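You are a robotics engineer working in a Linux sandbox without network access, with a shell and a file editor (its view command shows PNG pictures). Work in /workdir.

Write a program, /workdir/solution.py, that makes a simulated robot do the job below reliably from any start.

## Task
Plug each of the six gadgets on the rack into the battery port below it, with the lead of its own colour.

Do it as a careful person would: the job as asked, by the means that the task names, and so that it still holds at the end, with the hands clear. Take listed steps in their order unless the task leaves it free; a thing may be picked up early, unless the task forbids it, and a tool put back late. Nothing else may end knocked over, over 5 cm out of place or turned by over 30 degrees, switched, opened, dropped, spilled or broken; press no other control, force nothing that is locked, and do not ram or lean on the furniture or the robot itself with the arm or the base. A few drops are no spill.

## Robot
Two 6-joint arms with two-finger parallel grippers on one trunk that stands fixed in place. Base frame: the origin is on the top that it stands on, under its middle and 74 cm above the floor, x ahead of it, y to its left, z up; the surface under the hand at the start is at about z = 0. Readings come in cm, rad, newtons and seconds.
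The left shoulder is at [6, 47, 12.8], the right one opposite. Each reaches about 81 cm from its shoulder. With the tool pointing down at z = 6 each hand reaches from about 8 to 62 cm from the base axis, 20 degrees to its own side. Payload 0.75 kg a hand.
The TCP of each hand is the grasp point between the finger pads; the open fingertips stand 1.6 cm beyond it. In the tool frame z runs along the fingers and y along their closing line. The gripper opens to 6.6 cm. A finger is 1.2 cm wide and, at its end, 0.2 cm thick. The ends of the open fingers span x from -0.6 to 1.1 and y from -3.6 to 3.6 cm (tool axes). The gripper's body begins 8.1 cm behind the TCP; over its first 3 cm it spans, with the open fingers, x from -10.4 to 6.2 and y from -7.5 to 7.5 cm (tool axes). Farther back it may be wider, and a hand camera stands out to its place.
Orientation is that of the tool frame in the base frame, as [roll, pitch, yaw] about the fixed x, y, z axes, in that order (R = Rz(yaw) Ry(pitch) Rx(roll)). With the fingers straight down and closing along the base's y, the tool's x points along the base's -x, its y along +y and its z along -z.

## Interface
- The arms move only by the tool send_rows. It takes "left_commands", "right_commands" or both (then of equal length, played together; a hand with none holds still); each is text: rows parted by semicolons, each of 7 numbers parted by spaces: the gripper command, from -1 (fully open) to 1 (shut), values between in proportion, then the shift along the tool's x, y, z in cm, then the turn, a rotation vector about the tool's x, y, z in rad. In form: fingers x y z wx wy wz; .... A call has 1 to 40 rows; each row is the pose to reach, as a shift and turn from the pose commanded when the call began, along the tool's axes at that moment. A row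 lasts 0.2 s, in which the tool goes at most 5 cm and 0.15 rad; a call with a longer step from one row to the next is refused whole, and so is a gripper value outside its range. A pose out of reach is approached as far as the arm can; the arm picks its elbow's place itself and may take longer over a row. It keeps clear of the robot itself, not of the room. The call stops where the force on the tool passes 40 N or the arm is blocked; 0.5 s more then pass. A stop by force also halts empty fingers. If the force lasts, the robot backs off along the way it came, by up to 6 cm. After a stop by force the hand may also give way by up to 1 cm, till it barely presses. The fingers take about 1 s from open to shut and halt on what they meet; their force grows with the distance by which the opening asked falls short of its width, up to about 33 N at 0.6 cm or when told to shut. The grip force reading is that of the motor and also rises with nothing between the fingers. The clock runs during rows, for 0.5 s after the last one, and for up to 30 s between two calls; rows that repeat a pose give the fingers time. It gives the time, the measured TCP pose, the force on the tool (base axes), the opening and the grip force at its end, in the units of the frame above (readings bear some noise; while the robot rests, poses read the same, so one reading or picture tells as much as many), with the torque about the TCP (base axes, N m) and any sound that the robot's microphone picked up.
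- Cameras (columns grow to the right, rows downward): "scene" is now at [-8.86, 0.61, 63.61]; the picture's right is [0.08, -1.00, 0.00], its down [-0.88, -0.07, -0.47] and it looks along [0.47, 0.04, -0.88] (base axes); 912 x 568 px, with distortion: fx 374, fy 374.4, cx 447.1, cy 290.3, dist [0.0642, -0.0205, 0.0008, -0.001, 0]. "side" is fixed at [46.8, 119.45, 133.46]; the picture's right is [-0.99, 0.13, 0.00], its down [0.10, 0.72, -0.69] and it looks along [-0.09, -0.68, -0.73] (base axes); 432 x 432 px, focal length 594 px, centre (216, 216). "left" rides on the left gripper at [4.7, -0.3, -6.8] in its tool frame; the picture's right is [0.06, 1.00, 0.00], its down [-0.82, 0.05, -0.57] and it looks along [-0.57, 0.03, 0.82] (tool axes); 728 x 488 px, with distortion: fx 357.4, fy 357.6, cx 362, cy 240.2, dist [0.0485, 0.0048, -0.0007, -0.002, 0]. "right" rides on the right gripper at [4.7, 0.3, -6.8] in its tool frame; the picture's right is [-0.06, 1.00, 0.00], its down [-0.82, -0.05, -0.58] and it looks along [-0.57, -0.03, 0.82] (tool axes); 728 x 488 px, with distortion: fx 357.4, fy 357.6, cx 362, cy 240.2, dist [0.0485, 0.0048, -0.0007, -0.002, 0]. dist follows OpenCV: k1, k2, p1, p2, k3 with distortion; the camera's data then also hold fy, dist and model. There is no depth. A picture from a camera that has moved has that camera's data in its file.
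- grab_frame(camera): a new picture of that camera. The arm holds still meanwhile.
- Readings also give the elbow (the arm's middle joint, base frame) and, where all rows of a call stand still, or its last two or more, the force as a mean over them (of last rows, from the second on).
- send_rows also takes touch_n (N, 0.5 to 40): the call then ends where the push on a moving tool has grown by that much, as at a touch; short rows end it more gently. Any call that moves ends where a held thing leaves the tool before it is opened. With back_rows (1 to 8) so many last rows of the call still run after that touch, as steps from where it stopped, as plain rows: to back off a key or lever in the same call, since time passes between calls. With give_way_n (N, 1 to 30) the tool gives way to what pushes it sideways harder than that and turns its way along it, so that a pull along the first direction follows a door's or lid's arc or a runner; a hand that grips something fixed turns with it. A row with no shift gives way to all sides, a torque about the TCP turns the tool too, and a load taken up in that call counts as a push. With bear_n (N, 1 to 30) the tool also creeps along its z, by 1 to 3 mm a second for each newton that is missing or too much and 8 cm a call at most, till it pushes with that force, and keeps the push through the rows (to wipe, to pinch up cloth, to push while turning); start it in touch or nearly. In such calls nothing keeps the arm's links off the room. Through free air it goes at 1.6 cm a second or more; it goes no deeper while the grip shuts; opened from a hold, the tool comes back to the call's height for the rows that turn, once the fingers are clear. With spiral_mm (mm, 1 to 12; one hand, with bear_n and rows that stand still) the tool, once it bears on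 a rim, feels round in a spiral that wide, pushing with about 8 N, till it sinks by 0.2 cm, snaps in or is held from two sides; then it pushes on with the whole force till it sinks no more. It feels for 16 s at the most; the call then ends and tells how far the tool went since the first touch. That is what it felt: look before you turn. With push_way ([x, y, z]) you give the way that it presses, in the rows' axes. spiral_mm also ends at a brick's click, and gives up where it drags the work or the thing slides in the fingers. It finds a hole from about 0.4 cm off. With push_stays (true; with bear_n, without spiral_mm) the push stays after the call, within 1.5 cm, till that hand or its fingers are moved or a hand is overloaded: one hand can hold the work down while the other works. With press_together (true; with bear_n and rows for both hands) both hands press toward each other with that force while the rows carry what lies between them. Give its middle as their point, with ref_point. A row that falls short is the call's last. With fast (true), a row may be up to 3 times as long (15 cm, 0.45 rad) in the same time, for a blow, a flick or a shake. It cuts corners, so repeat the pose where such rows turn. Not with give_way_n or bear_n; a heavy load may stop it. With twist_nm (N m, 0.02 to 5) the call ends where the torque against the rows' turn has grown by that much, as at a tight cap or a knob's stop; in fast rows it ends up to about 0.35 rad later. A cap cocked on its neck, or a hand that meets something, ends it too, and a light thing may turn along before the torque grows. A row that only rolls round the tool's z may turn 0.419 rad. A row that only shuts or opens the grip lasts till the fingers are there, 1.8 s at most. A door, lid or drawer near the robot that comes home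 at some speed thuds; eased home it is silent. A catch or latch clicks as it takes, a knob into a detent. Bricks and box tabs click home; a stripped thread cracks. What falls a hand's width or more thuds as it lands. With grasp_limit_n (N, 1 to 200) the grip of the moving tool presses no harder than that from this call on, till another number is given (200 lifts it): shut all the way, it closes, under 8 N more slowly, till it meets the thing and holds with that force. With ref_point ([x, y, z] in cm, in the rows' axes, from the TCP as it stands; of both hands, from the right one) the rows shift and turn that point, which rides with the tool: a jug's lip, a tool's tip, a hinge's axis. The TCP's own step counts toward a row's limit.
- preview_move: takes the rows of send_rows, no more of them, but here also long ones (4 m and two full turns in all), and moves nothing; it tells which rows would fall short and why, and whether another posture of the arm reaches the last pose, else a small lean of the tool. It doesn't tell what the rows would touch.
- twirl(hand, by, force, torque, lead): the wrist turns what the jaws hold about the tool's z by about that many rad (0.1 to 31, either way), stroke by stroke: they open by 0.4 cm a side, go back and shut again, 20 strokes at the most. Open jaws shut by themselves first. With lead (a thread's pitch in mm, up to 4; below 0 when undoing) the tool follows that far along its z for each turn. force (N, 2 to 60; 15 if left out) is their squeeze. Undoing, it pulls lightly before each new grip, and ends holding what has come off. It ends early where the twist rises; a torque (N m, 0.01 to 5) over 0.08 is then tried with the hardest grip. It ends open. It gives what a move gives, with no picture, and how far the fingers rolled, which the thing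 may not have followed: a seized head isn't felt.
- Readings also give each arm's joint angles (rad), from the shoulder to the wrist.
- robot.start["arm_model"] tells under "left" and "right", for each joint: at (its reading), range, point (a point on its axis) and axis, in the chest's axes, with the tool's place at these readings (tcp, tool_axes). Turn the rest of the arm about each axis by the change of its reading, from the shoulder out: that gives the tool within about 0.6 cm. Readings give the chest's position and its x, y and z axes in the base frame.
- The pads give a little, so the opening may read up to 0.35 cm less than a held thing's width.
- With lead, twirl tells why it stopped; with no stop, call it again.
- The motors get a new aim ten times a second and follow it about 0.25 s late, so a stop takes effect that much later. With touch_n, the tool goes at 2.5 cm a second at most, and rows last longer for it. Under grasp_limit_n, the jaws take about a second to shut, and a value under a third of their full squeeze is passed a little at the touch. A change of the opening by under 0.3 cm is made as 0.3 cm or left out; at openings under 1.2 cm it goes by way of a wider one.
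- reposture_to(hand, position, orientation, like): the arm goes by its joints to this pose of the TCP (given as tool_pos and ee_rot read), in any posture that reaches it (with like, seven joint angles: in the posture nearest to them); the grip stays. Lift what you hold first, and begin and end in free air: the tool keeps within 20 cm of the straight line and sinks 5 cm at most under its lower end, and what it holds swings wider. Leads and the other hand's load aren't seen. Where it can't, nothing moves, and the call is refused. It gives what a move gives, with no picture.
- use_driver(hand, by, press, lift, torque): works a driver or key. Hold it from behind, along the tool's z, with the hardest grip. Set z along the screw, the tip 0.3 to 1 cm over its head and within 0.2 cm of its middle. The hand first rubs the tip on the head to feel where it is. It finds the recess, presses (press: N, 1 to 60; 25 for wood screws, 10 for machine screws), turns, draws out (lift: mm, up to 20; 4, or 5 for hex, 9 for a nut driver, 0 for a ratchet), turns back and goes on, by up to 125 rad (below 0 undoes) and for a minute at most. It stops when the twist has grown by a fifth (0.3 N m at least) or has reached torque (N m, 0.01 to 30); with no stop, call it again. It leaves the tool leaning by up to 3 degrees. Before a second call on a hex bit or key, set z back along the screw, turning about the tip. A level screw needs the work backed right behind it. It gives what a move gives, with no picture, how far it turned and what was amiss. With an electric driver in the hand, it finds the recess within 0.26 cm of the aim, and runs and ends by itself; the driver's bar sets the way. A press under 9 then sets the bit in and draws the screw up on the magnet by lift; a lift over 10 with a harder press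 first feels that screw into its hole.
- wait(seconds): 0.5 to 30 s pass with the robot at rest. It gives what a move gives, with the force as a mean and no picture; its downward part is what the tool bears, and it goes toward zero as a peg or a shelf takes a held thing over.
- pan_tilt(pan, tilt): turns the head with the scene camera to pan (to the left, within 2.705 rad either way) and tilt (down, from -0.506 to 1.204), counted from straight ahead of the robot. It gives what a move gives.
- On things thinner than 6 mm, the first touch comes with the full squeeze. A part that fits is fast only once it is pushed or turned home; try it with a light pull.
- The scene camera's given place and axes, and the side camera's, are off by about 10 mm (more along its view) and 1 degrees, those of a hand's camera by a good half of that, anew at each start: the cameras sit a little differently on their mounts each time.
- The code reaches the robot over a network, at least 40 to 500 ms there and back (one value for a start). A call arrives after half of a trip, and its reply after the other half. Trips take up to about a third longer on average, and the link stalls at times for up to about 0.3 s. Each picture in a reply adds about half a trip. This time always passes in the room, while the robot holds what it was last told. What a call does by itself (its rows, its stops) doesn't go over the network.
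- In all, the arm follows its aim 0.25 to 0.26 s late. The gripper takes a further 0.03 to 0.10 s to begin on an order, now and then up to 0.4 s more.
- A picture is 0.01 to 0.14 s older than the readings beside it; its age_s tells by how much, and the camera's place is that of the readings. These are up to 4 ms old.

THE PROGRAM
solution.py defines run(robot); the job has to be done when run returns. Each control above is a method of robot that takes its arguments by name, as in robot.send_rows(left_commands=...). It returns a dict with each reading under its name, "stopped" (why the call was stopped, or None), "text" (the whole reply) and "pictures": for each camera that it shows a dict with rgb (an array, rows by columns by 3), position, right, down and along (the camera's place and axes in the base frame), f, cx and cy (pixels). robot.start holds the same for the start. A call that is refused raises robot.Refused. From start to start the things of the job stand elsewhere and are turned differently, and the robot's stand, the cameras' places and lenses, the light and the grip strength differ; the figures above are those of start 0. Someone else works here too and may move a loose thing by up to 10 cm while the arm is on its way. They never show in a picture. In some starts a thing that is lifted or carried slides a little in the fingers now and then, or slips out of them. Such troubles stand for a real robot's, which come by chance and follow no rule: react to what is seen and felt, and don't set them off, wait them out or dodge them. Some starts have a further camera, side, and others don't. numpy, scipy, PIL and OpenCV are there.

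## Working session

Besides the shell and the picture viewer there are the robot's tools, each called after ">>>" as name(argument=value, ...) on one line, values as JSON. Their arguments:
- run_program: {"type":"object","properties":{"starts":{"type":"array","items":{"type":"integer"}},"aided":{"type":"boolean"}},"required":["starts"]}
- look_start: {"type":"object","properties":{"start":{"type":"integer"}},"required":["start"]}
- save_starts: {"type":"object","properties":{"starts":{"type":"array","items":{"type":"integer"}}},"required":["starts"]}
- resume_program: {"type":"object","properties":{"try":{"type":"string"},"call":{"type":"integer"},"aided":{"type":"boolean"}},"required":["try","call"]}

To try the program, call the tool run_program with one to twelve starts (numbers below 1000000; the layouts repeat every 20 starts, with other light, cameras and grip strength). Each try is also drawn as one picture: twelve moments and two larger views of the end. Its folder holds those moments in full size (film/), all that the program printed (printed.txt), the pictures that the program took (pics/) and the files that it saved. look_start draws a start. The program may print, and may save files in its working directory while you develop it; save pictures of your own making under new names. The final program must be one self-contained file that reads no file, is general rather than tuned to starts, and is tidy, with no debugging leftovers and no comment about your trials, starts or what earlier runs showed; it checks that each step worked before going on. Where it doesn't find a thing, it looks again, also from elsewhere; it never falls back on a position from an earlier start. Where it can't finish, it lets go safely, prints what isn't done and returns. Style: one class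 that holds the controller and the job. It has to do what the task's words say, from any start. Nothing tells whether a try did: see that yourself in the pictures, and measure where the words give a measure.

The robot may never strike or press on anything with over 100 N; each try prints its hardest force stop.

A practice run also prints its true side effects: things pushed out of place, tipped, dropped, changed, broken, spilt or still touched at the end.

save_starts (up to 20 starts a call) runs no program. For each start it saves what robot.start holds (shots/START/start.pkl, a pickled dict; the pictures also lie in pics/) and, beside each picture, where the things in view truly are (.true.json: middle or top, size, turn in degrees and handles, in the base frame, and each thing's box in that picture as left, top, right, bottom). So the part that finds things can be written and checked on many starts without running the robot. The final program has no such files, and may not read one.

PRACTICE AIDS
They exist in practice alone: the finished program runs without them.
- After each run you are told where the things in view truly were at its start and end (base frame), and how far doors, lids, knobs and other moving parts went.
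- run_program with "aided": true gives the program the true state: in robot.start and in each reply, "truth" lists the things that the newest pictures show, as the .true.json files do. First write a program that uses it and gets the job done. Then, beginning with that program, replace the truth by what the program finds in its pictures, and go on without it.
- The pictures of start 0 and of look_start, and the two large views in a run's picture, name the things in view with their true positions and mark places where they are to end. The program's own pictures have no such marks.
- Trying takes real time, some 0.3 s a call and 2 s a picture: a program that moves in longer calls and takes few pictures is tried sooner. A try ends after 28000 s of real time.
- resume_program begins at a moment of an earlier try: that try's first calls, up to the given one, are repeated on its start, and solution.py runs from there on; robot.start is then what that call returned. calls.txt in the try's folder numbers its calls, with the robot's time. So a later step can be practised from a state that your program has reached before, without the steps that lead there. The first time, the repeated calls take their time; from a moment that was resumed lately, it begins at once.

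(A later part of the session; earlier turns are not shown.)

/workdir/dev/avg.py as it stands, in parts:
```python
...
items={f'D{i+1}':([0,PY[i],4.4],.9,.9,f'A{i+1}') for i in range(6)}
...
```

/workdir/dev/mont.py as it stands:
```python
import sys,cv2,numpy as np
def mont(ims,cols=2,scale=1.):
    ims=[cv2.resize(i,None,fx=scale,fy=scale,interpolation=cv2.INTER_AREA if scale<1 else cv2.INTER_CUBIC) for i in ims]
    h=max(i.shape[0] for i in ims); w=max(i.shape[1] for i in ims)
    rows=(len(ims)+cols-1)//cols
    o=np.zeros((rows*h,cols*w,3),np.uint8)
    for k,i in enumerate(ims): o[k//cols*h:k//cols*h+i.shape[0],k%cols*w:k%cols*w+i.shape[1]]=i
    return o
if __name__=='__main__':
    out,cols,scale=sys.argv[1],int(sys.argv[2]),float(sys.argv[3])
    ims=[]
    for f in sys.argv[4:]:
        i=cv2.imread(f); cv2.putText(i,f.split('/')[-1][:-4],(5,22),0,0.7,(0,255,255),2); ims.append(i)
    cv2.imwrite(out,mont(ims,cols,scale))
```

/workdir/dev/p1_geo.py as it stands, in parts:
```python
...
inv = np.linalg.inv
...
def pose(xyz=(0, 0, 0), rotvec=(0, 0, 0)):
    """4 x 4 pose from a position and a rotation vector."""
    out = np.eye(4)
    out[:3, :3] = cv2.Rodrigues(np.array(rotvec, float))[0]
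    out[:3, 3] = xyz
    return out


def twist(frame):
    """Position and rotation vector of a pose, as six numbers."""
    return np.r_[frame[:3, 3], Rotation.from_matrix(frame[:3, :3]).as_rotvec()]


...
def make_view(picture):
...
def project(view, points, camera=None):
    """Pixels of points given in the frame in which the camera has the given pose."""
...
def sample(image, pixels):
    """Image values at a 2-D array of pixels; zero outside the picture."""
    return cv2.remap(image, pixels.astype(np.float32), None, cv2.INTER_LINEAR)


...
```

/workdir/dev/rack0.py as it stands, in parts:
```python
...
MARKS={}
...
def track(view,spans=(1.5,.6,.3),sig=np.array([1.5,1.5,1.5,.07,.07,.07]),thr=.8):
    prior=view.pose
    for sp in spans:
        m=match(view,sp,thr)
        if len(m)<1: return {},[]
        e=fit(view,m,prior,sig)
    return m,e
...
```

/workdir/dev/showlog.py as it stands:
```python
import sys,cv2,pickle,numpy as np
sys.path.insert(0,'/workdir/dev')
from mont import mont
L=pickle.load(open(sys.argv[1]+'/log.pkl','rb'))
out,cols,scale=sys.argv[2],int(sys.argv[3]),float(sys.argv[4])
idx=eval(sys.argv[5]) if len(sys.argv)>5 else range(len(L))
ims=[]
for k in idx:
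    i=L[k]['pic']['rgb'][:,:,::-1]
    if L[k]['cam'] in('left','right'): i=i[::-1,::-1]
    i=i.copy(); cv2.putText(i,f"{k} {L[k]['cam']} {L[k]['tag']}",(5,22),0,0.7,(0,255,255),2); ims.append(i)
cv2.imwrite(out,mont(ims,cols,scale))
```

View /tmp/m0.png

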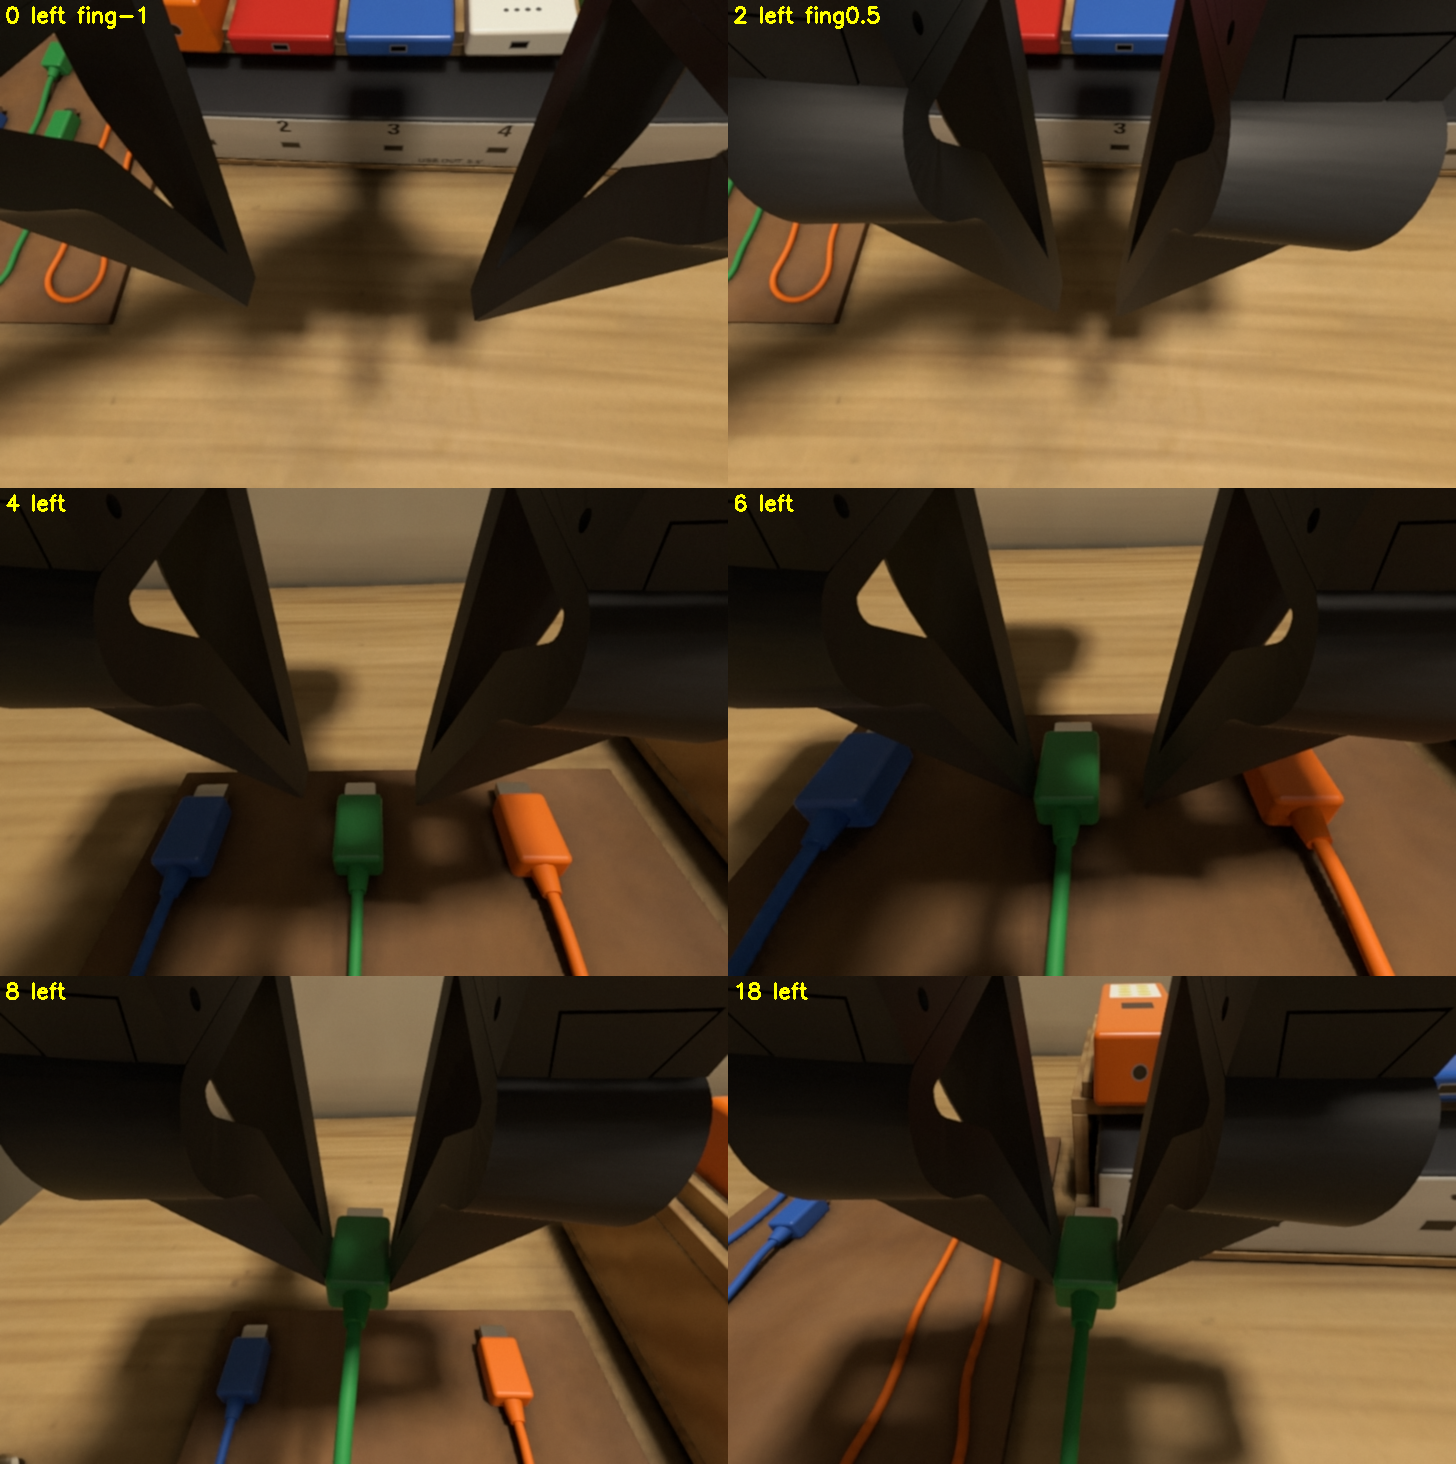

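```bash
cd /workdir; python3 dev/showlog.py runs/004_start3 /tmp/m1.png 3 0.66 "0,2,5,8,14,15,16,31,33"
```

```text
(no output)
```

View /tmp/m1.png

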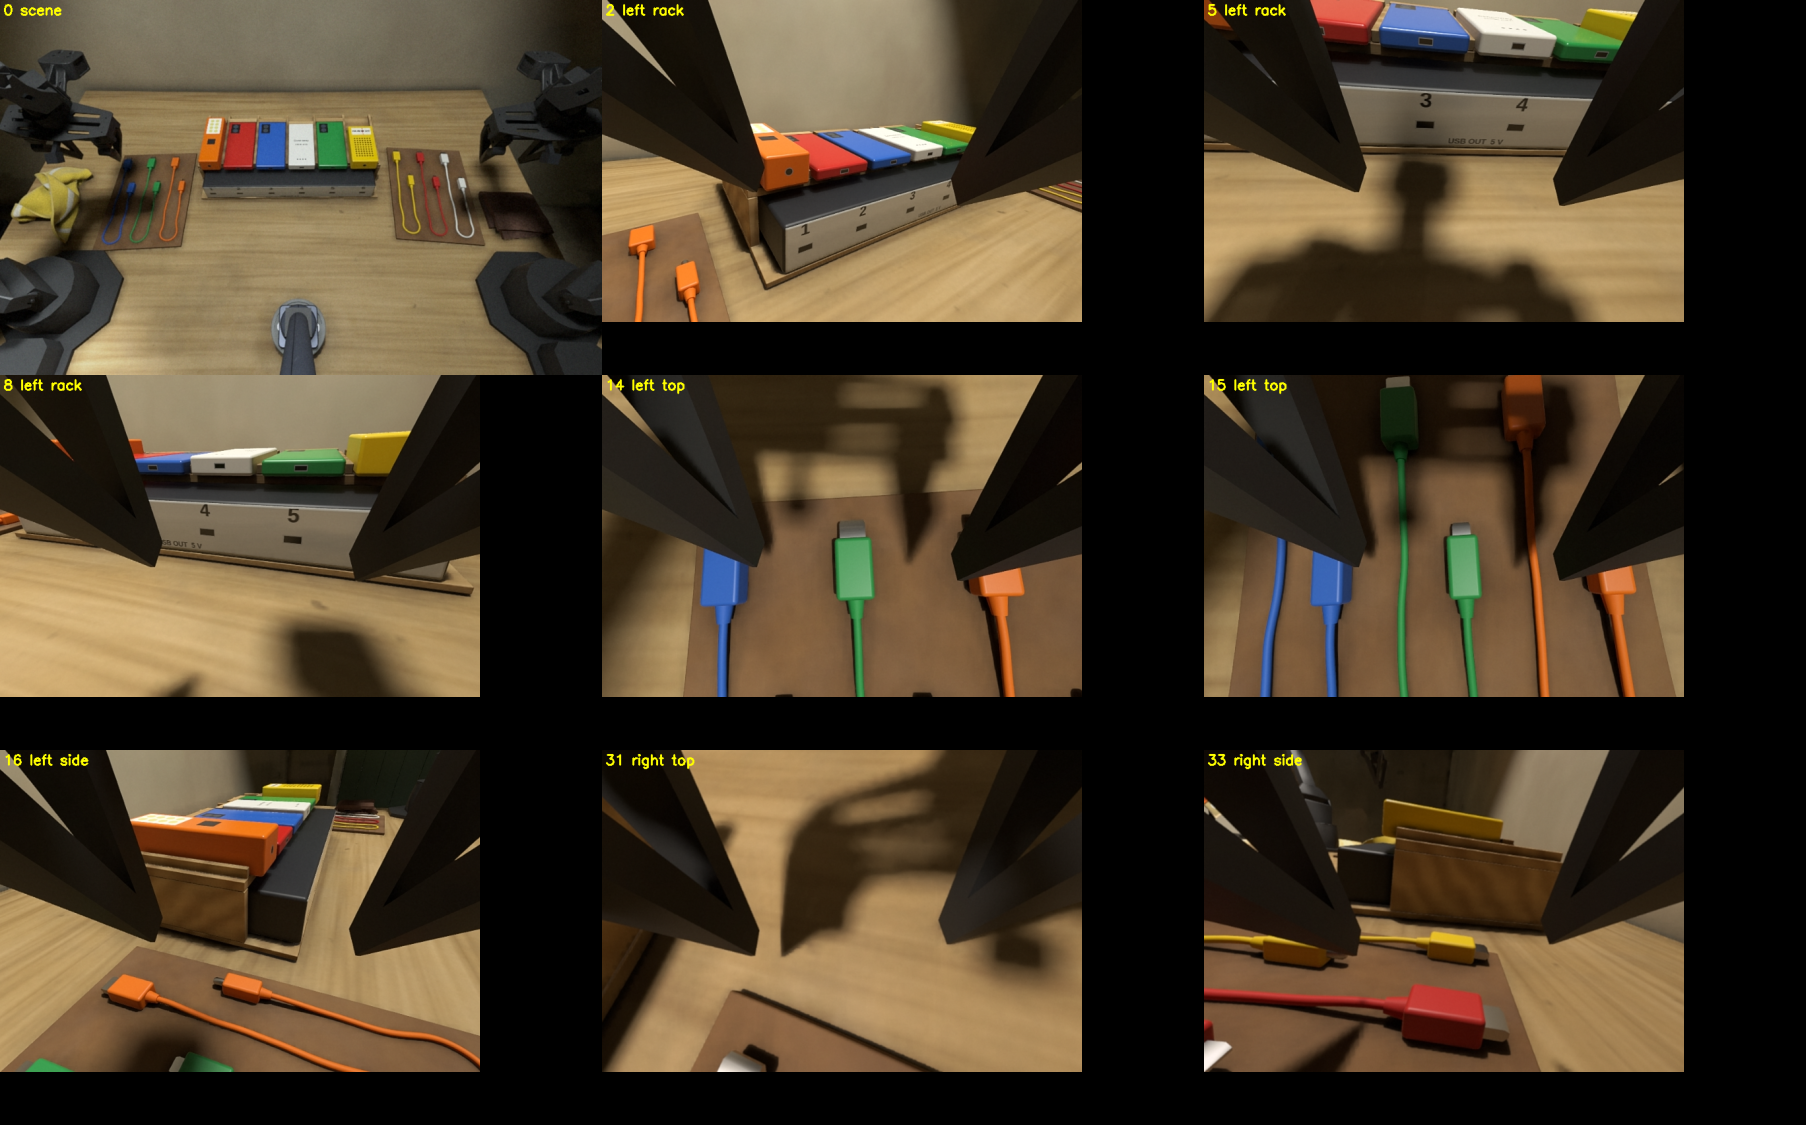

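```bash
cd /workdir; cat dev/avg.py | head -30; cat solution.py | sed -n 38,70p; python3 - <<'E'
import pickle,numpy as np
s=pickle.load(open('shots/0/start.pkl','rb'))
print(s.keys()); print(s['arm_model']['left']); print({k:(v if k!='rgb' else v.shape) for k,v in s['pictures']['left'].items()})
import sys; sys.path.insert(0,'dev')
from p1_geo import *
for i in (0,1,2,5):
  s=pickle.load(open(f'shots/{i}/start.pkl','rb'))
  for h in('left','right'):
    T=pose(s[h+'_tool_pos'],Rotation.from_euler('xyz',s[h+'_ee_rot']).as_rotvec()); v=make_view(s['pictures'][h]); print(i,h,twist(inv(T)@v.given).round(3),v.f,v.centre, s[h+'_tool_pos'],s[h+'_ee_rot'], s['chest position'])
E
```

```text
import sys; sys.path.insert(0,'dev')
from rack0 import *
import pickle
from mont import mont
PS=pickle.load(open('/tmp/poses.pkl','rb')); Ls={s:pickle.load(open(f'runs/004_start{s}/log.pkl','rb')) for s in(0,3,8,11)}
items={f'D{i+1}':([0,PY[i],4.4],.9,.9,f'A{i+1}') for i in range(6)}
items.update({n:(c,.9,.9,n) for n,(c,_) in sorted(MARKS.items())}); items['L']=([0,0,1.15],2.7,.6,'A4')
acc={n:[] for n in items}
for s,k,cam,T in PS:
    v=make_view(Ls[s][k]['pic']); v.pose=T; m=match(v,.3,.85)
    for n,(c,w,h,a) in items.items():
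        if a in m and norm(T[:3,3]-c)<24:
            f=flat(v,np.array(c),w,h,v.rgb); acc[n].append(f/np.median(f.max(2)))
av={n:np.median(a,0) for n,a in acc.items()}; print({n:len(a) for n,a in acc.items()})
pickle.dump(av,open('dev/av.pkl','wb'))
def big(a):
    i=cv2.resize(np.clip(a[:,:,::-1]*170,0,255).astype(np.uint8),None,fx=4,fy=4,interpolation=cv2.INTER_CUBIC); h,w=i.shape[:2]
    for y in np.arange(-2.6,2.7,.2):
        for z in np.arange(-.8,.9,.2): cv2.circle(i,(int(w/2+y/RES*4),int(h/2+z/RES*4)),1 if abs(y)<.01 or abs(z)<.01 else 0,(255,255,0),-1)
    return i
m=mont([big(a) for n,a in av.items() if n!='L'],6); cv2.imwrite('/tmp/m0.png',np.vstack([m,np.pad(big(av['L']),((0,0),(0,m.shape[1]-724),(0,0)))]))
for n in ('A2','A3','A4','G1','G2','G3','G4','G5','G6'):
    g=av[n].max(2); o=[]
    for p in (g[28:33].mean(0),g[:,28:33].mean(1)):
        d=np.diff(p); lo=p[28:33].mean(); i=30
        a=30-np.argmax(p[30::-1]>(lo+1)/2); b=30+np.argmax(p[30:]>(lo+1)/2); t=(lo+1)/2
        o.append(round(float((b-(p[b]-t)/(p[b]-p[b-1])-a-(p[a]-t)/(p[a]-p[a+1]))*RES),3))
    print(n,o)
        s.__dict__.setdefault('recs',[]).append(d); pickle.dump(s.recs,open('recs.pkl','wb'))
def run(robot):
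    x=X(robot); t0=time.time()
    T={t['name']:np.array(t['centre']) for t in robot.start['truth']}
    c=(T['green wide plug']+T['red wide plug'])/2+[-11,1,-1.2]
    rng=np.random.default_rng(1)
    x.move('left',[26,36,22],tool_R(0,0.2)); x.move('right',[26,-36,22],tool_R(0,0.2))
    x.last=robot.pan_tilt(pan=0,tilt=1.0); x.pic('scene')
    for h,sg in(('left',1),('right',-1)):
        x.pic(h,'park')
        for k,y in enumerate([20,14,8,2,-4,-10,-12,-6,0,6,12,18]):
            p=c+[-rng.uniform(8,14),sg*y,rng.uniform(7,16)]
            x.move(h,p,tool_R(rng.uniform(-.45,.45)-sg*y/70,rng.uniform(.15,.6),rng.uniform(-.25,.25)),v=4,w=.14,hold=1)
            x.pic(h,'rack')
        x.move(h,[26,36*sg,22],tool_R(0,0.2))
        for n in (('green wide plug','green narrow plug') if sg>0 else ('red wide plug','red narrow plug')):
            x.move(h,T[n]+[1,0,4.5],tool_R(0,-0.45),hold=1); x.pic(h,'top')
        x.move(h,T[n]+[-3,sg*2,14],tool_R(0,0))
        x.move(h,T[n]+[-2,-sg*1,11],tool_R(-sg*1.2,0.4),hold=1); x.pic(h,'side')
        x.move(h,T[n]+[3,sg*7,4],tool_R(-sg*1.57,0.4),hold=1); x.pic(h,'side')
        x.move(h,T[n]+[0,sg*7,15],tool_R(-sg*1.2,0.3))
        x.move(h,[26,36*sg,22],tool_R(0,0.2))
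        x.note('end',h)
    print(time.time()-t0)
    x.save()
dict_keys(['stopped', 'text', 'time_s', 'left_tool_pos', 'left_ee_rot', 'left_contact_force', 'left_wrist_torque', 'left_width', 'left_finger_force', 'left_joint angles', 'left_elbow', 'right_tool_pos', 'right_ee_rot', 'right_contact_force', 'right_wrist_torque', 'right_width', 'right_finger_force', 'right_joint angles', 'right_elbow', 'chest position', 'chest axes', 'head pan, tilt', 'pictures', 'arm_model'])
{'at': [0.87842, 0.12706, 0.0, 1.37026, 0.00035, 1.65963, 0.87371], 'range': [[-3.05433, 3.05433], [-1.81514, 1.22173], [0.0, 0.0], [0.03491, 3.10669], [-3.05433, 3.05433], [-1.8326, 2.19911], [-3.05433, 3.05433]], 'point': [[6.0, 47.0, -4.8], [6.0, 47.0, 0.0], [6.0, 47.0, 0.0], [12.2, 39.53, 29.01], [24.93, 24.17, 30.47], [31.3, 16.5, 31.21], [31.19, 16.62, 20.73]], 'axis': [[0.0, 0.0, -1.0], [0.7697, 0.6384, 0.0], [0.0, 0.0, 0.0], [0.7697, 0.6384, 0.0], [-0.6367, 0.7676, -0.0734], [0.7697, 0.6384, -0.0003], [0.0101, -0.0117, 0.9999]], 'slides': [False, False, False, False, False, False, False], 'tcp': [31.1, 16.73, 11.24], 'tool_axes': [[-0.9999, 0.0039, 0.0093], [0.004, 0.9999, 0.0116], [-0.0093, 0.0117, -0.9999]]}
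{'position': array([26.49, 16.44, 30.9 ]), 'right': array([-0.0542,  0.9985,  0.0133]), 'down': array([0.8225, 0.0371, 0.5676]), 'along': array([ 0.5662,  0.0417, -0.8232]), 'f': 357.4, 'cx': 362.0, 'cy': 240.2, 'fy': 357.6, 'dist': array([ 0.0485,  0.0048, -0.0007, -0.002 ,  0.    ]), 'model': 'radial', 'age_s': 0.038, 'rgb': (488, 728, 3)}
0 left [ 4.67  -0.238 -6.811 -0.49  -0.461  1.462] [357.4 357.6] [362.  240.2] [31.1, 16.74, 24.05] [3.13, -0.009, 3.138] [-0.0, -0.01, 12.81]
0 right [ 4.699  0.152 -6.946 -0.468 -0.498  1.576] [357.4 357.6] [362.  240.2] [34.5, -7.51, 23.89] [-3.128, -0.01, -3.138] [-0.0, -0.01, 12.81]
1 left [ 4.661 -0.222 -6.831 -0.491 -0.462  1.459] [357.4 357.6] [362.  240.2] [28.29, 21.28, 32.1] [3.132, -0.009, 3.14] [-0.02, -0.01, 12.81]
1 right [ 4.695  0.138 -6.955 -0.47  -0.498  1.575] [357.4 357.6] [362.  240.2] [35.08, -4.45, 23.95] [-3.129, -0.008, -3.136] [-0.02, -0.01, 12.81]
2 left [ 4.701 -0.245 -6.853 -0.489 -0.46   1.461] [357.4 357.6] [362.  240.2] [27.31, 9.34, 28.92] [3.126, -0.009, 3.139] [-0.01, 0.01, 12.79]
2 right [ 4.648  0.141 -6.936 -0.468 -0.495  1.576] [357.4 357.6] [362.  240.2] [32.42, -13.83, 23.95] [-3.128, -0.01, -3.136] [-0.01, 0.01, 12.79]
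5 left [ 4.66  -0.201 -6.811 -0.491 -0.462  1.46 ] [357.4 357.6] [362.  240.2] [32.11, 14.57, 23.99] [3.129, -0.009, 3.138] [0.0, -0.0, 12.81]
5 right [ 4.691  0.162 -6.921 -0.47  -0.498  1.575] [357.4 357.6] [362.  240.2] [33.75, -10.23, 23.99] [-3.128, -0.009, -3.136] [0.0, -0.0, 12.81]
```

```bash
cd /workdir; python3 - <<'E'
import pickle,numpy as np
import sys; sys.path.insert(0,'dev')
from p1_geo import *
from mont import mont
np.set_printoptions(precision=3,suppress=True,linewidth=190)
ims=[]
for s in (0,3,8,11):
  L=pickle.load(open(f'runs/004_start{s}/log.pkl','rb'))
  for h in('left','right'):
    M=[];P=[]
    for r in L:
        if r['cam']!=h: continue
        T=pose(r[h+'_tool_pos'],Rotation.from_euler('xyz',r[h+'_ee_rot']).as_rotvec()); v=make_view(r['pic']); M.append(twist(inv(T)@v.given))
        if r['tag']=='rack': P.append(v.rgb)
    M=np.array(M); print(s,h,np.median(M,0),M.std(0))
    m=np.mean(P,0); v.pose=pose(*np.median(M,0).reshape(2,3))
    im=np.clip(m[:,:,::-1]*1.6,0,255).astype(np.uint8).copy()
    for p in [(a,b,1.6) for a in(-.6,.6) for b in(-3.3,3.3)]: cv2.circle(im,tuple(project(v,p).round().astype(int)),2,(0,0,255),-1)
    ims.append(im[::-1,::-1][60:400,130:600])
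cv2.imwrite('/tmp/m0.png',mont(ims,4,.9))
E
```

```text
0 left [ 4.675 -0.229 -6.835 -0.49  -0.461  1.461] [0.023 0.023 0.023 0.001 0.001 0.001]
0 right [ 4.674  0.158 -6.935 -0.47  -0.498  1.576] [0.041 0.025 0.03  0.003 0.002 0.003]
3 left [ 4.671 -0.222 -6.836 -0.49  -0.461  1.459] [0.029 0.021 0.018 0.001 0.001 0.001]
3 right [ 4.66   0.148 -6.94  -0.469 -0.497  1.574] [0.024 0.052 0.014 0.001 0.001 0.002]
8 left [ 4.683 -0.236 -6.846 -0.49  -0.463  1.458] [0.032 0.022 0.047 0.002 0.001 0.001]
8 right [ 4.676  0.148 -6.934 -0.468 -0.498  1.573] [0.02  0.019 0.045 0.002 0.001 0.001]
11 left [ 4.668 -0.232 -6.834 -0.489 -0.463  1.46 ] [0.015 0.015 0.017 0.001 0.001 0.001]
11 right [ 4.68   0.154 -6.933 -0.468 -0.499  1.575] [0.017 0.018 0.063 0.001 0.001 0.001]
```

View /tmp/m0.png

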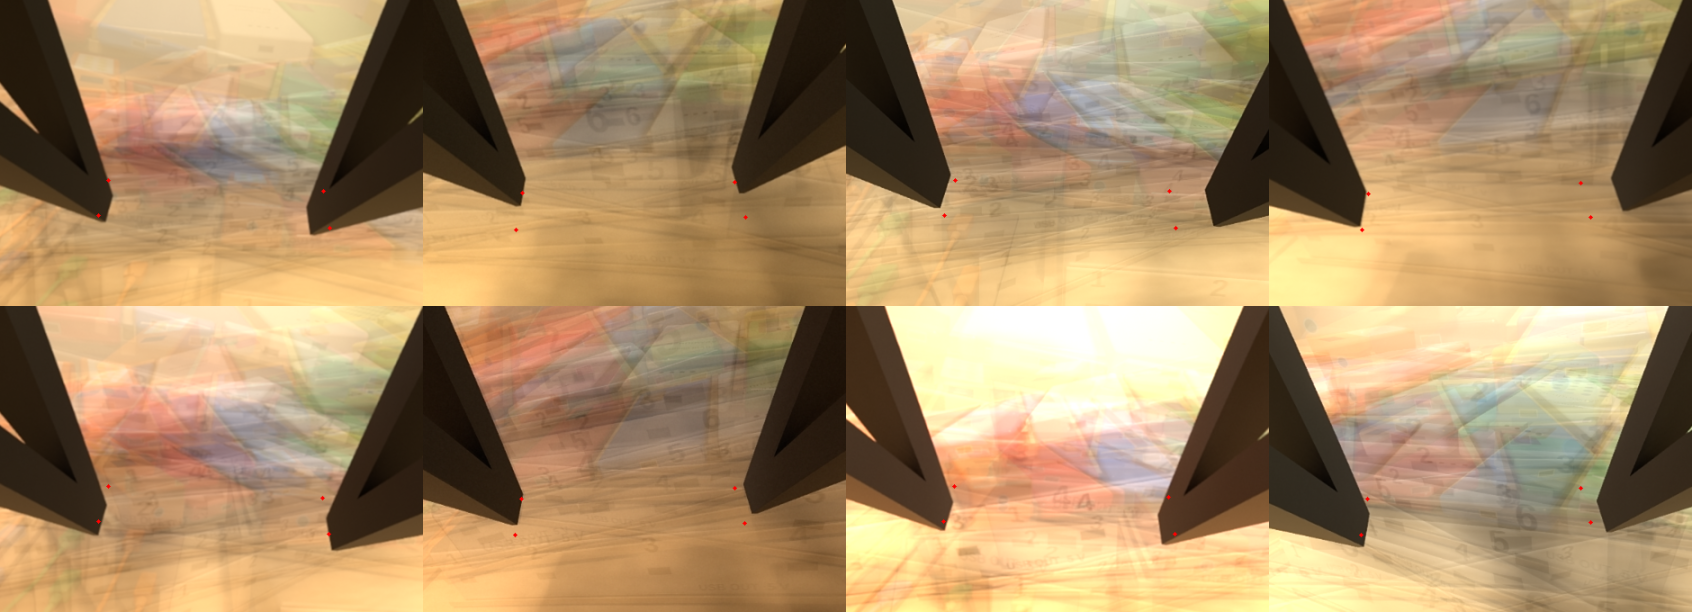

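```bash
mkdir -p /workdir/src; cd /workdir/src; cat > a_geo.py <<'E'
"""Connects six gadgets on a rack to the battery ports below them, each with the lead of its own colour.

Lengths are in cm. The rack frame has its origin on the table under the middle of the battery's face, with x into
the rack, y to the left and z up. A plug's frame sits in the middle of its body, with x toward its tip and z across
its flat sides.
"""
from itertools import product
from types import SimpleNamespace

import cv2
import numpy as np
from scipy.spatial.transform import Rotation

inv = np.linalg.inv
norm = np.linalg.norm
#CONSTANTS


# ---------------------------------------------------------------------------------------------------- geometry

def pose(xyz=(0, 0, 0), rotvec=(0, 0, 0)):
    """4 x 4 pose from a position and a rotation vector."""
    out = np.eye(4)
    out[:3, :3] = cv2.Rodrigues(np.array(rotvec, float))[0]
    out[:3, 3] = xyz
    return out


def twist(frame):
    """Position and rotation vector of a pose, as six numbers."""
    return np.r_[frame[:3, 3], Rotation.from_matrix(frame[:3, :3]).as_rotvec()]


def gap(start, end):
    """Shift and turn, in the outer axes, that lead from one pose to another."""
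    return np.r_[end[:3, 3] - start[:3, 3], twist(end @ inv(start))[3:]]


def moved(frame, shift=(0, 0, 0), turn=(0, 0, 0)):
    """The pose shifted, and turned about its own origin, in the outer axes."""
    out = pose(rotvec=turn) @ frame
    out[:3, 3] = frame[:3, 3] + shift
    return out


def carry(frame, points):
    return np.asarray(points, float) @ frame[:3, :3].T + frame[:3, 3]


def heading(frame):
    return np.arctan2(frame[1, 0], frame[0, 0])


def hand_pose(xyz, yaw=0.0, tilt=0.0):
    """Tool pose with the fingers down and the camera behind them; tilt swings the fingers forward."""
    return pose(xyz, (0, 0, yaw)) @ pose(rotvec=(0, np.pi - tilt, 0))


def solve(misfit, x, spread, tolerances=(30, 10, 4, 2, 2)):
    """Robust Gauss-Newton fit of x, which is expected to lie within spread of zero."""
    x = np.array(x, float)
    prior = np.diag(1 / np.square(spread))
    for tolerance in tolerances:
        r = misfit(x)
        slope = np.stack([(misfit(x + step) - r).ravel() / 1e-5 for step in np.eye(len(x)) * 1e-5], 1)
        weight = np.repeat(1 / (1 + np.mean(r.reshape(len(r), -1) ** 2, 1) / tolerance ** 2), r.size // len(r))
        x -= np.linalg.solve(slope.T * weight @ slope + prior, slope.T @ (weight * r.ravel()) + prior @ x)
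    return x


# -------------------------------------------------------------------------------------------------- kinematics

def make_chain(model, chest):
    """The six moving joints of an arm, in the base frame."""
    joints = [i for i, (low, high) in enumerate(model['range']) if high > low]
    at, limits, points, axes = (np.array(model[key], float)[joints] for key in ('at', 'range', 'point', 'axis'))
    tool = pose(np.add(model['tcp'], chest), Rotation.from_matrix(np.transpose(model['tool_axes'])).as_rotvec())
    return SimpleNamespace(joints=joints, at=at, limits=limits, points=points + chest, tool=tool,
                           axes=axes / norm(axes, axis=1, keepdims=True))


def forward(chain, q, with_jacobian=False):
    frame, axes, points = np.eye(4), [], []
    for axis, point, angle in zip(chain.axes, chain.points, q - chain.at):
        axes.append(frame[:3, :3] @ axis)
        points.append(carry(frame, point))
        step = pose(rotvec=axis * angle)
        step[:3, 3] = point - step[:3, :3] @ point
        frame = frame @ step
    tool = frame @ chain.tool
    return (tool, np.c_[np.cross(axes, tool[:3, 3] - points), axes].T) if with_jacobian else tool


def inverse(chain, goal, q):
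    """Joint angles near q that give the pose; None where there are none."""
    for _ in range(40):
        tool, jacobian = forward(chain, q, True)
        step = np.linalg.lstsq(jacobian, gap(tool, goal), rcond=None)[0]
        q = q + step / max(1, np.abs(step).max() / 0.3)
        if np.abs(step).max() < 1e-4:
            return q
    return None


# ----------------------------------------------------------------------------------------------------- cameras

def make_view(picture):
    axes = np.c_[picture['right'], picture['down'], picture['along']]
    given = pose(picture['position'], Rotation.from_matrix(axes).as_rotvec())
    return SimpleNamespace(rgb=np.ascontiguousarray(picture['rgb'], np.float32), given=given, pose=given, wood=WOOD,
                           f=np.array([picture['f'], picture.get('fy', picture['f'])]),
                           centre=np.array([picture['cx'], picture['cy']]),
                           dist=np.array(picture.get('dist', np.zeros(5)), float))


def project(view, points, camera=None):
    """Pixels of points, given in the frame in which the camera has its pose."""
    q = carry(inv(view.pose if camera is None else camera), points)
    x, y = np.moveaxis(np.clip(q[..., :2] / np.maximum(q[..., 2:], 1e-3), -1.6, 1.6), -1, 0)
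    k1, k2, p1, p2, k3 = view.dist
    r = x * x + y * y
    s = 1 + r * (k1 + r * (k2 + r * k3))
    return np.stack([x * s + 2 * p1 * x * y + p2 * (r + 2 * x * x),
                     y * s + 2 * p2 * x * y + p1 * (r + 2 * y * y)], -1) * view.f + view.centre


def sample(image, pixels):
    """Image values at a 2-D array of pixels; zero outside the picture."""
    return cv2.remap(image, pixels.astype(np.float32), None, cv2.INTER_LINEAR)


def inside(view, pixels, margin=1):
    return np.all((pixels >= margin) & (pixels <= np.array(view.rgb.shape[1::-1]) - 1 - margin), -1)


def peak_offset(before, peak, after):
    return 0.5 * (before - after) / (before - 2 * peak + after - 1e-9)


def chroma(rgb):
    level = np.log(rgb + 15)
    return level[..., :2] - level[..., 1:]
E
cd /workdir; cat > dev/tips.py <<'E'
import sys,pickle; sys.path.insert(0,'/workdir/dev')
import numpy as np
WOOD=np.array([.19,.35])
exec(open('/workdir/src/a_geo.py').read())
import rack0
from mont import mont
np.set_printoptions(precision=2,suppress=True,linewidth=200)
PY=[18.3,11.9,4.3,-3.0,-10.3,-17.5];GZ=[6,5,5,5.2,5,5.8];DY=[.036,.01,-.016,.004,-.018,.002]
for i in range(6):
    rack0.MARKS[f'A{i+1}'][0]=np.array([0,PY[i],2.5]); rack0.MARKS[f'G{i+1}'][0]=np.array([3.7,PY[i],2.5+GZ[i]]); rack0.MARKS[f'D{i+1}'][0]=np.array([0,PY[i]+DY[i],4.435])
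def find_tips(views,mount):
    grey=np.log(np.mean([v.rgb.max(2) for v in views],0)+10)
    v=views[0]
    mid=project(v,[0,0,1.6],mount).astype(int)
    roi=grey[mid[1]-60:mid[1]+120,mid[0]-260:mid[0]+260]
    lo,hi=np.percentile(roi,[15,70]); thr=np.log((np.exp(lo)*.6+np.exp(hi)*.4))
    n,lab=cv2.connectedComponents(cv2.morphologyEx((grey<thr).astype(np.uint8),cv2.MORPH_OPEN,np.ones((2,2))*0+np.eye(2)*0+1) if 0 else (grey<thr).astype(np.uint8))
    out=[]
    for side in(-1,1):
        half=lab[mid[1]:,:mid[0]] if side<0 else lab[mid[1]:,mid[0]:]
        k=np.bincount(half[half>0]).argmax()
        P=np.argwhere(lab==k)[:,::-1]
        for d in([-side,-.1],[-side*.55,-1]):
            s=P@d/norm(d); out.append(P[s>s.max()-1].mean(0)+np.array(d)/norm(d))
    return np.array(out)
PS=pickle.load(open('dev/poses2.pkl','rb'))
D=[];ims=[]
for s in (0,3,8,11):
  L=pickle.load(open(f'runs/004_start{s}/log.pkl','rb')); st=pickle.load(open(f'shots/{s}/start.pkl','rb'))
  for h in('left','right'):
    ch=make_chain(st['arm_model'][h],[0,0,12.8]); O=[p for p in PS if p[0]==s and p[2]==h]
    V=[make_view(L[o[1]]['pic']) for o in O]
    M=pose(*np.median([twist(inv(pose(L[o[1]][h+'_tool_pos'],Rotation.from_euler('xyz',L[o[1]][h+'_ee_rot']).as_rotvec()))@v.given) for o,v in zip(O,V)],0).reshape(2,3))
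    obs=[]
    for o,v in zip(O,V):
        v.pose=o[3]; m,e=rack0.track(v,(.6,.3),thr=.8)
        q=inverse(ch,v.given@inv(M),np.array(L[o[1]][h+'_joint angles'])[ch.joints])
        obs.append((q,np.array([rack0.MARKS[n][0] for n in m]),np.array([a[0] for a in m.values()])))
    tips=find_tips(V[::2],M)
    im=np.clip(np.mean([v.rgb for v in V[::2]],0)[:,:,::-1]*1.6,0,255).astype(np.uint8).copy()
    for p in tips: cv2.circle(im,tuple(p.round().astype(int)),1,(0,0,255),-1)
    ims.append(im[::-1,::-1][200:380,160:560])
    v=V[0]; v.rgb=v.rgb[:,:,:0]
    D.append(dict(s=s,h=h,ch=ch,M=M,obs=obs,tips=tips,v=v,r0=twist(v.given@inv(v.pose))))
pickle.dump(D,open('dev/cal.pkl','wb'))
cv2.imwrite('/tmp/m0.png',mont(ims,3,1.4))
E
python3 dev/tips.py
```

```text
(no output)
```

View /tmp/m0.png

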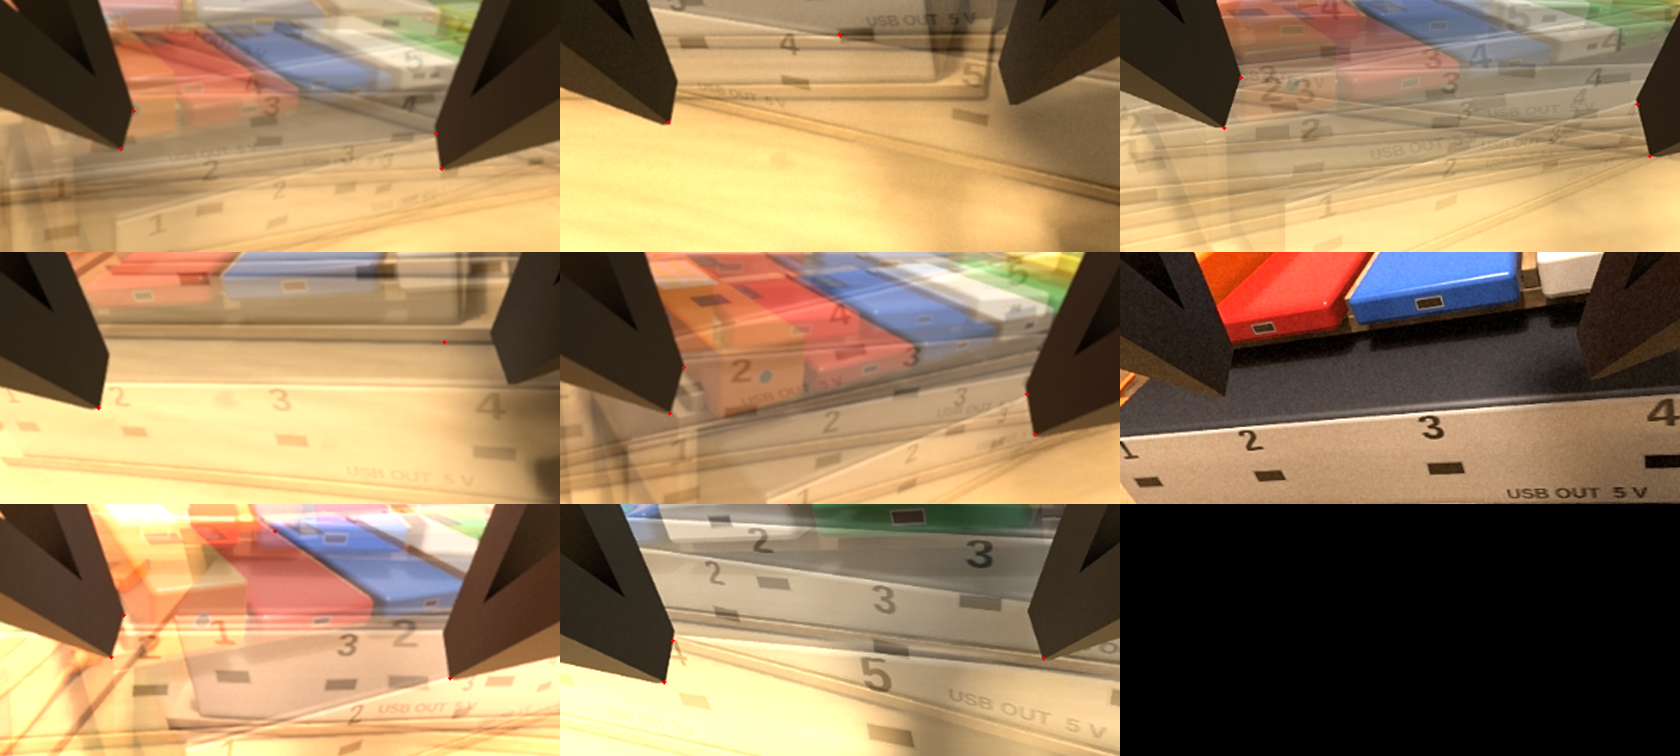

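```bash
cd /workdir; cat > dev/tips2.py <<'E'
import sys,pickle; sys.path.insert(0,'/workdir/dev')
import numpy as np
WOOD=np.array([.19,.35])
exec(open('/workdir/src/a_geo.py').read())
from mont import mont
from scipy.optimize import minimize
np.set_printoptions(precision=2,suppress=True,linewidth=200)
D=pickle.load(open('dev/cal.pkl','rb'))
for s in (0,3,8,11):
  L=pickle.load(open(f'runs/004_start{s}/log.pkl','rb'))
  for d in D:
    if d['s']==s: d['g']=np.log(np.mean([l['pic']['rgb'].max(2) for l in L if l['cam']==d['h'] and l['tag']=='rack'][::2],0)+10).astype(np.float32)
TIP=np.array([[0,-3.3,1.6],[0,3.3,1.6]])
def outline(p): return np.array([[-p[0]-p[2],3.3,-1.4],[-p[0],3.3,1.6],[p[0],3.3+p[1],1.6],[p[0]+p[2],3.3+p[3],-1.4]])
def find(d,mount,F,span):
    out=[];sc=[]
    for side,tip in zip((-1,1),TIP):
        c=project(d['v'],tip,mount); P=project(d['v'],F*[1,side,1],mount)-c
        t=np.full((81*4,81*4),255,np.uint8); cv2.fillPoly(t,[np.round((P+40.5)*4-.5).astype(int)],0)
        t=cv2.GaussianBlur(cv2.resize(t,(81,81),interpolation=cv2.INTER_AREA).astype(np.float32),(0,0),1)
        hp=lambda a:a-cv2.GaussianBlur(a,(0,0),5)
        u,w=c.round().astype(int); k=40+span
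        r=cv2.matchTemplate(hp(d['g'][w-k:w+k+1,u-k:u+k+1]),hp(t),cv2.TM_CCOEFF_NORMED)
        i,j=np.array(np.unravel_index(r[1:-1,1:-1].argmax(),(2*span-1,)*2))+1
        out.append([u+j-span+peak_offset(*r[i,j-1:j+2]),w+i-span+peak_offset(*r[i-1:i+2,j])]); sc.append(r[i,j])
    return np.array(out),np.array(sc)
def cal(d,tips=True):
    r0=d['r0']
    def f(x):
        W=inv(pose([r0[0]+x[0],r0[1]+x[1],x[2]],[0,0,x[3]])); m=moved(d['M'],x[10:13],x[13:16])
        return np.vstack([(project(d['v'],P,W@forward(d['ch'],q+x[4:10])@m)-uv)/2 for q,P,uv in d['obs']]+([(project(d['v'],TIP,m)-d['tips'])/1] if tips else []))
    x=solve(f,np.zeros(16),[9,9,.5,1,.001,.02,.02,.05,.05,.05,.7,.7,.7,.01,.01,.01]); return x,f(x)
p=np.array([.47,.05,.9,1.8])
for it in range(3):
    for d in D:
        d['tips'],sc=find(d,d.get('m',d['M']),outline(p),70); x,e=cal(d); d['m']=moved(d['M'],x[10:13],x[13:16]); d['x']=x
        if it==2:
            x2,e2=cal(d,False)
            print(d['s'],d['h'],len(d['obs']),sc,'z',x[2].round(2),'dq',np.degrees(x[5:10]),'m',x[10:13],np.degrees(x[13:]),'free',x2[10:13]-x[10:13],'rms',(2*e[:-2].std()).round(2),(2*e2.std()).round(2),e[-2:].ravel())
    if it<2: p=minimize(lambda p:-np.mean([find(d,d['m'],outline(p),5)[1] for d in D]),p,method='Nelder-Mead',options=dict(maxfev=120,initial_simplex=np.vstack([p,p+np.diag([.05,.05,.2,.3])]))).x; print(p)
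for d in D: del d['g']
pickle.dump(D,open('dev/cal.pkl','wb'))
E
python3 dev/tips2.py
```

```text
[0.51 0.01 0.52 1.92]
[0.5  0.01 0.54 1.89]
0 left 10 [0.81 0.77] z 0.86 dq [ 0.22 -0.23 -3.6  -0.63 -0.03] m [ 0.28 -0.3  -1.29] [-0.34  0.   -0.47] free [0.44 0.09 0.18] rms 0.69 0.48 [ 1.37  1.29 -1.46 -0.15]
0 right 6 [0.92 0.91] z 0.61 dq [-0.15  0.22  0.7   1.65  3.13] m [0.71 0.2  0.07] [ 0.71 -0.54  0.5 ] free [0.28 0.03 0.08] rms 0.52 0.37 [-0.07 -0.19 -0.15  0.45]
3 left 11 [0.81 0.8 ] z 0.62 dq [ 0.53  0.02 -2.62 -0.12 -1.01] m [-0.56  0.28  1.24] [-0.45  0.04 -0.6 ] free [0.44 0.08 0.11] rms 0.84 0.6 [ 1.94  1.26 -1.51 -0.13]
3 right 6 [0.94 0.92] z 0.59 dq [-0.09  0.54  0.83  0.28 -0.07] m [-0.5   0.4   1.15] [ 0.12 -0.26  0.33] free [ 0.47 -0.04  0.07] rms 0.74 0.5 [ 0.59 -0.22 -0.58  0.43]
8 left 7 [0.87 0.8 ] z 1.1 dq [-0.31 -0.25 -0.68 -1.45 -3.99] m [-0.56 -0.03 -0.18] [-0.33  0.5  -0.31] free [ 0.54 -0.03  0.13] rms 0.55 0.37 [ 0.5   0.66 -0.38 -0.12]
8 right 2 [0.92 0.84] z 0.21 dq [ 0.77  0.33  1.64 -2.15  3.71] m [0.   0.14 0.35] [ 0.03  0.04 -0.13] free [ 0.29 -0.4  -0.15] rms 0.31 0.22 [ 0.06  0.21 -0.03 -0.2 ]
11 left 6 [0.8  0.78] z 0.75 dq [-0.28  0.09  1.6  -0.81 -3.76] m [-0.1  -0.29 -0.78] [-0.33  0.15 -0.45] free [0.55 0.1  0.18] rms 0.61 0.42 [ 0.81  0.86 -1.   -0.5 ]
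11 right 6 [0.85 0.83] z 0.85 dq [ 0.13 -0.35 -2.9  -0.17 -4.06] m [-0.53  0.29  0.25] [ 0.24 -0.04  0.21] free [ 0.4  -0.04  0.14] rms 0.72 0.53 [ 1.46 -0.31 -1.08  0.64]
```

```bash
cd /workdir; python3 - <<'E'
src=open('dev/tips2.py').read().split('p=np.array([.47')[0]
exec(src)
def off(d):
    f=lambda x:project(d['v'],carry(pose(x[:3],[0,0,x[3]]),TIP),d['m0'])-d['tips']
    x=solve(f,np.zeros(4),[1,1,1,.1]); d['m']=inv(pose(x[:3],[0,0,x[3]]))@d['m0']; return x
for d in D:
    x,_=cal(d,False); d['m0']=moved(d['M'],x[10:13],x[13:16]); d['x']=x; off(d)
ims=[]
for h in('left','right'):
  E=[d for d in D if d['h']==h]
  p=np.array([.5,0,.54,1.9])
  for it in range(2):
    p=minimize(lambda p:-np.mean([find(d,d['m'],outline(p),5)[1] for d in E]),p,method='Nelder-Mead',options=dict(maxfev=120,initial_simplex=np.vstack([p,p+np.diag([.05,.05,.2,.3])]))).x
    for d in E: d['tips'],d['sc']=find(d,d['m'],outline(p),70); d['o']=off(d)
  print(h,p)
  for d in E:
    print(d['sc'],d['o'][:3],np.degrees(d['o'][3]).round(1),'z',d['x'][2].round(2),d['x'][10:13],np.degrees(d['x'][13:]))
    for side in(-1,1):
        P=project(d['v'],outline(p)*[1,side,1],d['m']); c=P[1:3].mean(0).astype(int)
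        im=cv2.resize(np.clip(np.exp(d['g'])*1.5,0,255).astype(np.uint8)[c[1]-30:c[1]+50,c[0]-40:c[0]+40],None,fx=4,fy=4); im=cv2.cvtColor(im,cv2.COLOR_GRAY2BGR)
        cv2.polylines(im,[((P-c+[40.5,30.5])*4).astype(int)],False,(0,0,255)); ims.append(im[::-1,::-1])
cv2.imwrite('/tmp/m0.png',mont(ims[:4]+ims[8:12],4,1))
E
```

```text
left [0.51 0.01 0.48 2.37]
[0.8  0.77] [0.43 0.   0.02] 0.6 z 0.51 [ 0.72 -0.21 -1.11] [-0.11 -0.39 -0.01]
[0.82 0.82] [ 0.44 -0.01 -0.01] 0.6 z 0.26 [-0.12  0.37  1.35] [-0.1  -0.39  0.  ]
[0.87 0.8 ] [ 0.48 -0.12  0.07] 0.4 z 0.3 [-0.02 -0.05 -0.05] [0.02 0.03 0.13]
[0.79 0.77] [0.55 0.01 0.09] 0.6 z 0.19 [ 0.46 -0.19 -0.59] [-0.05 -0.02  0.14]
right [0.51 0.01 0.54 1.75]
[0.93 0.92] [0.28 0.09 0.06] -0.5 z 0.49 [1.   0.23 0.15] [ 0.6  -0.63  0.12]
[0.94 0.93] [ 0.52 -0.    0.05] -0.4 z 0.43 [-0.03  0.37  1.22] [ 0.04  0.   -0.02]
[0.92 0.84] [ 0.29 -0.39 -0.15] 0.4 z 0.23 [ 0.29 -0.26  0.21] [-0.1   0.04  0.14]
[0.85 0.83] [0.42 0.02 0.04] -0.5 z 0.57 [-0.13  0.24  0.39] [ 0.02 -0.17 -0.17]
```

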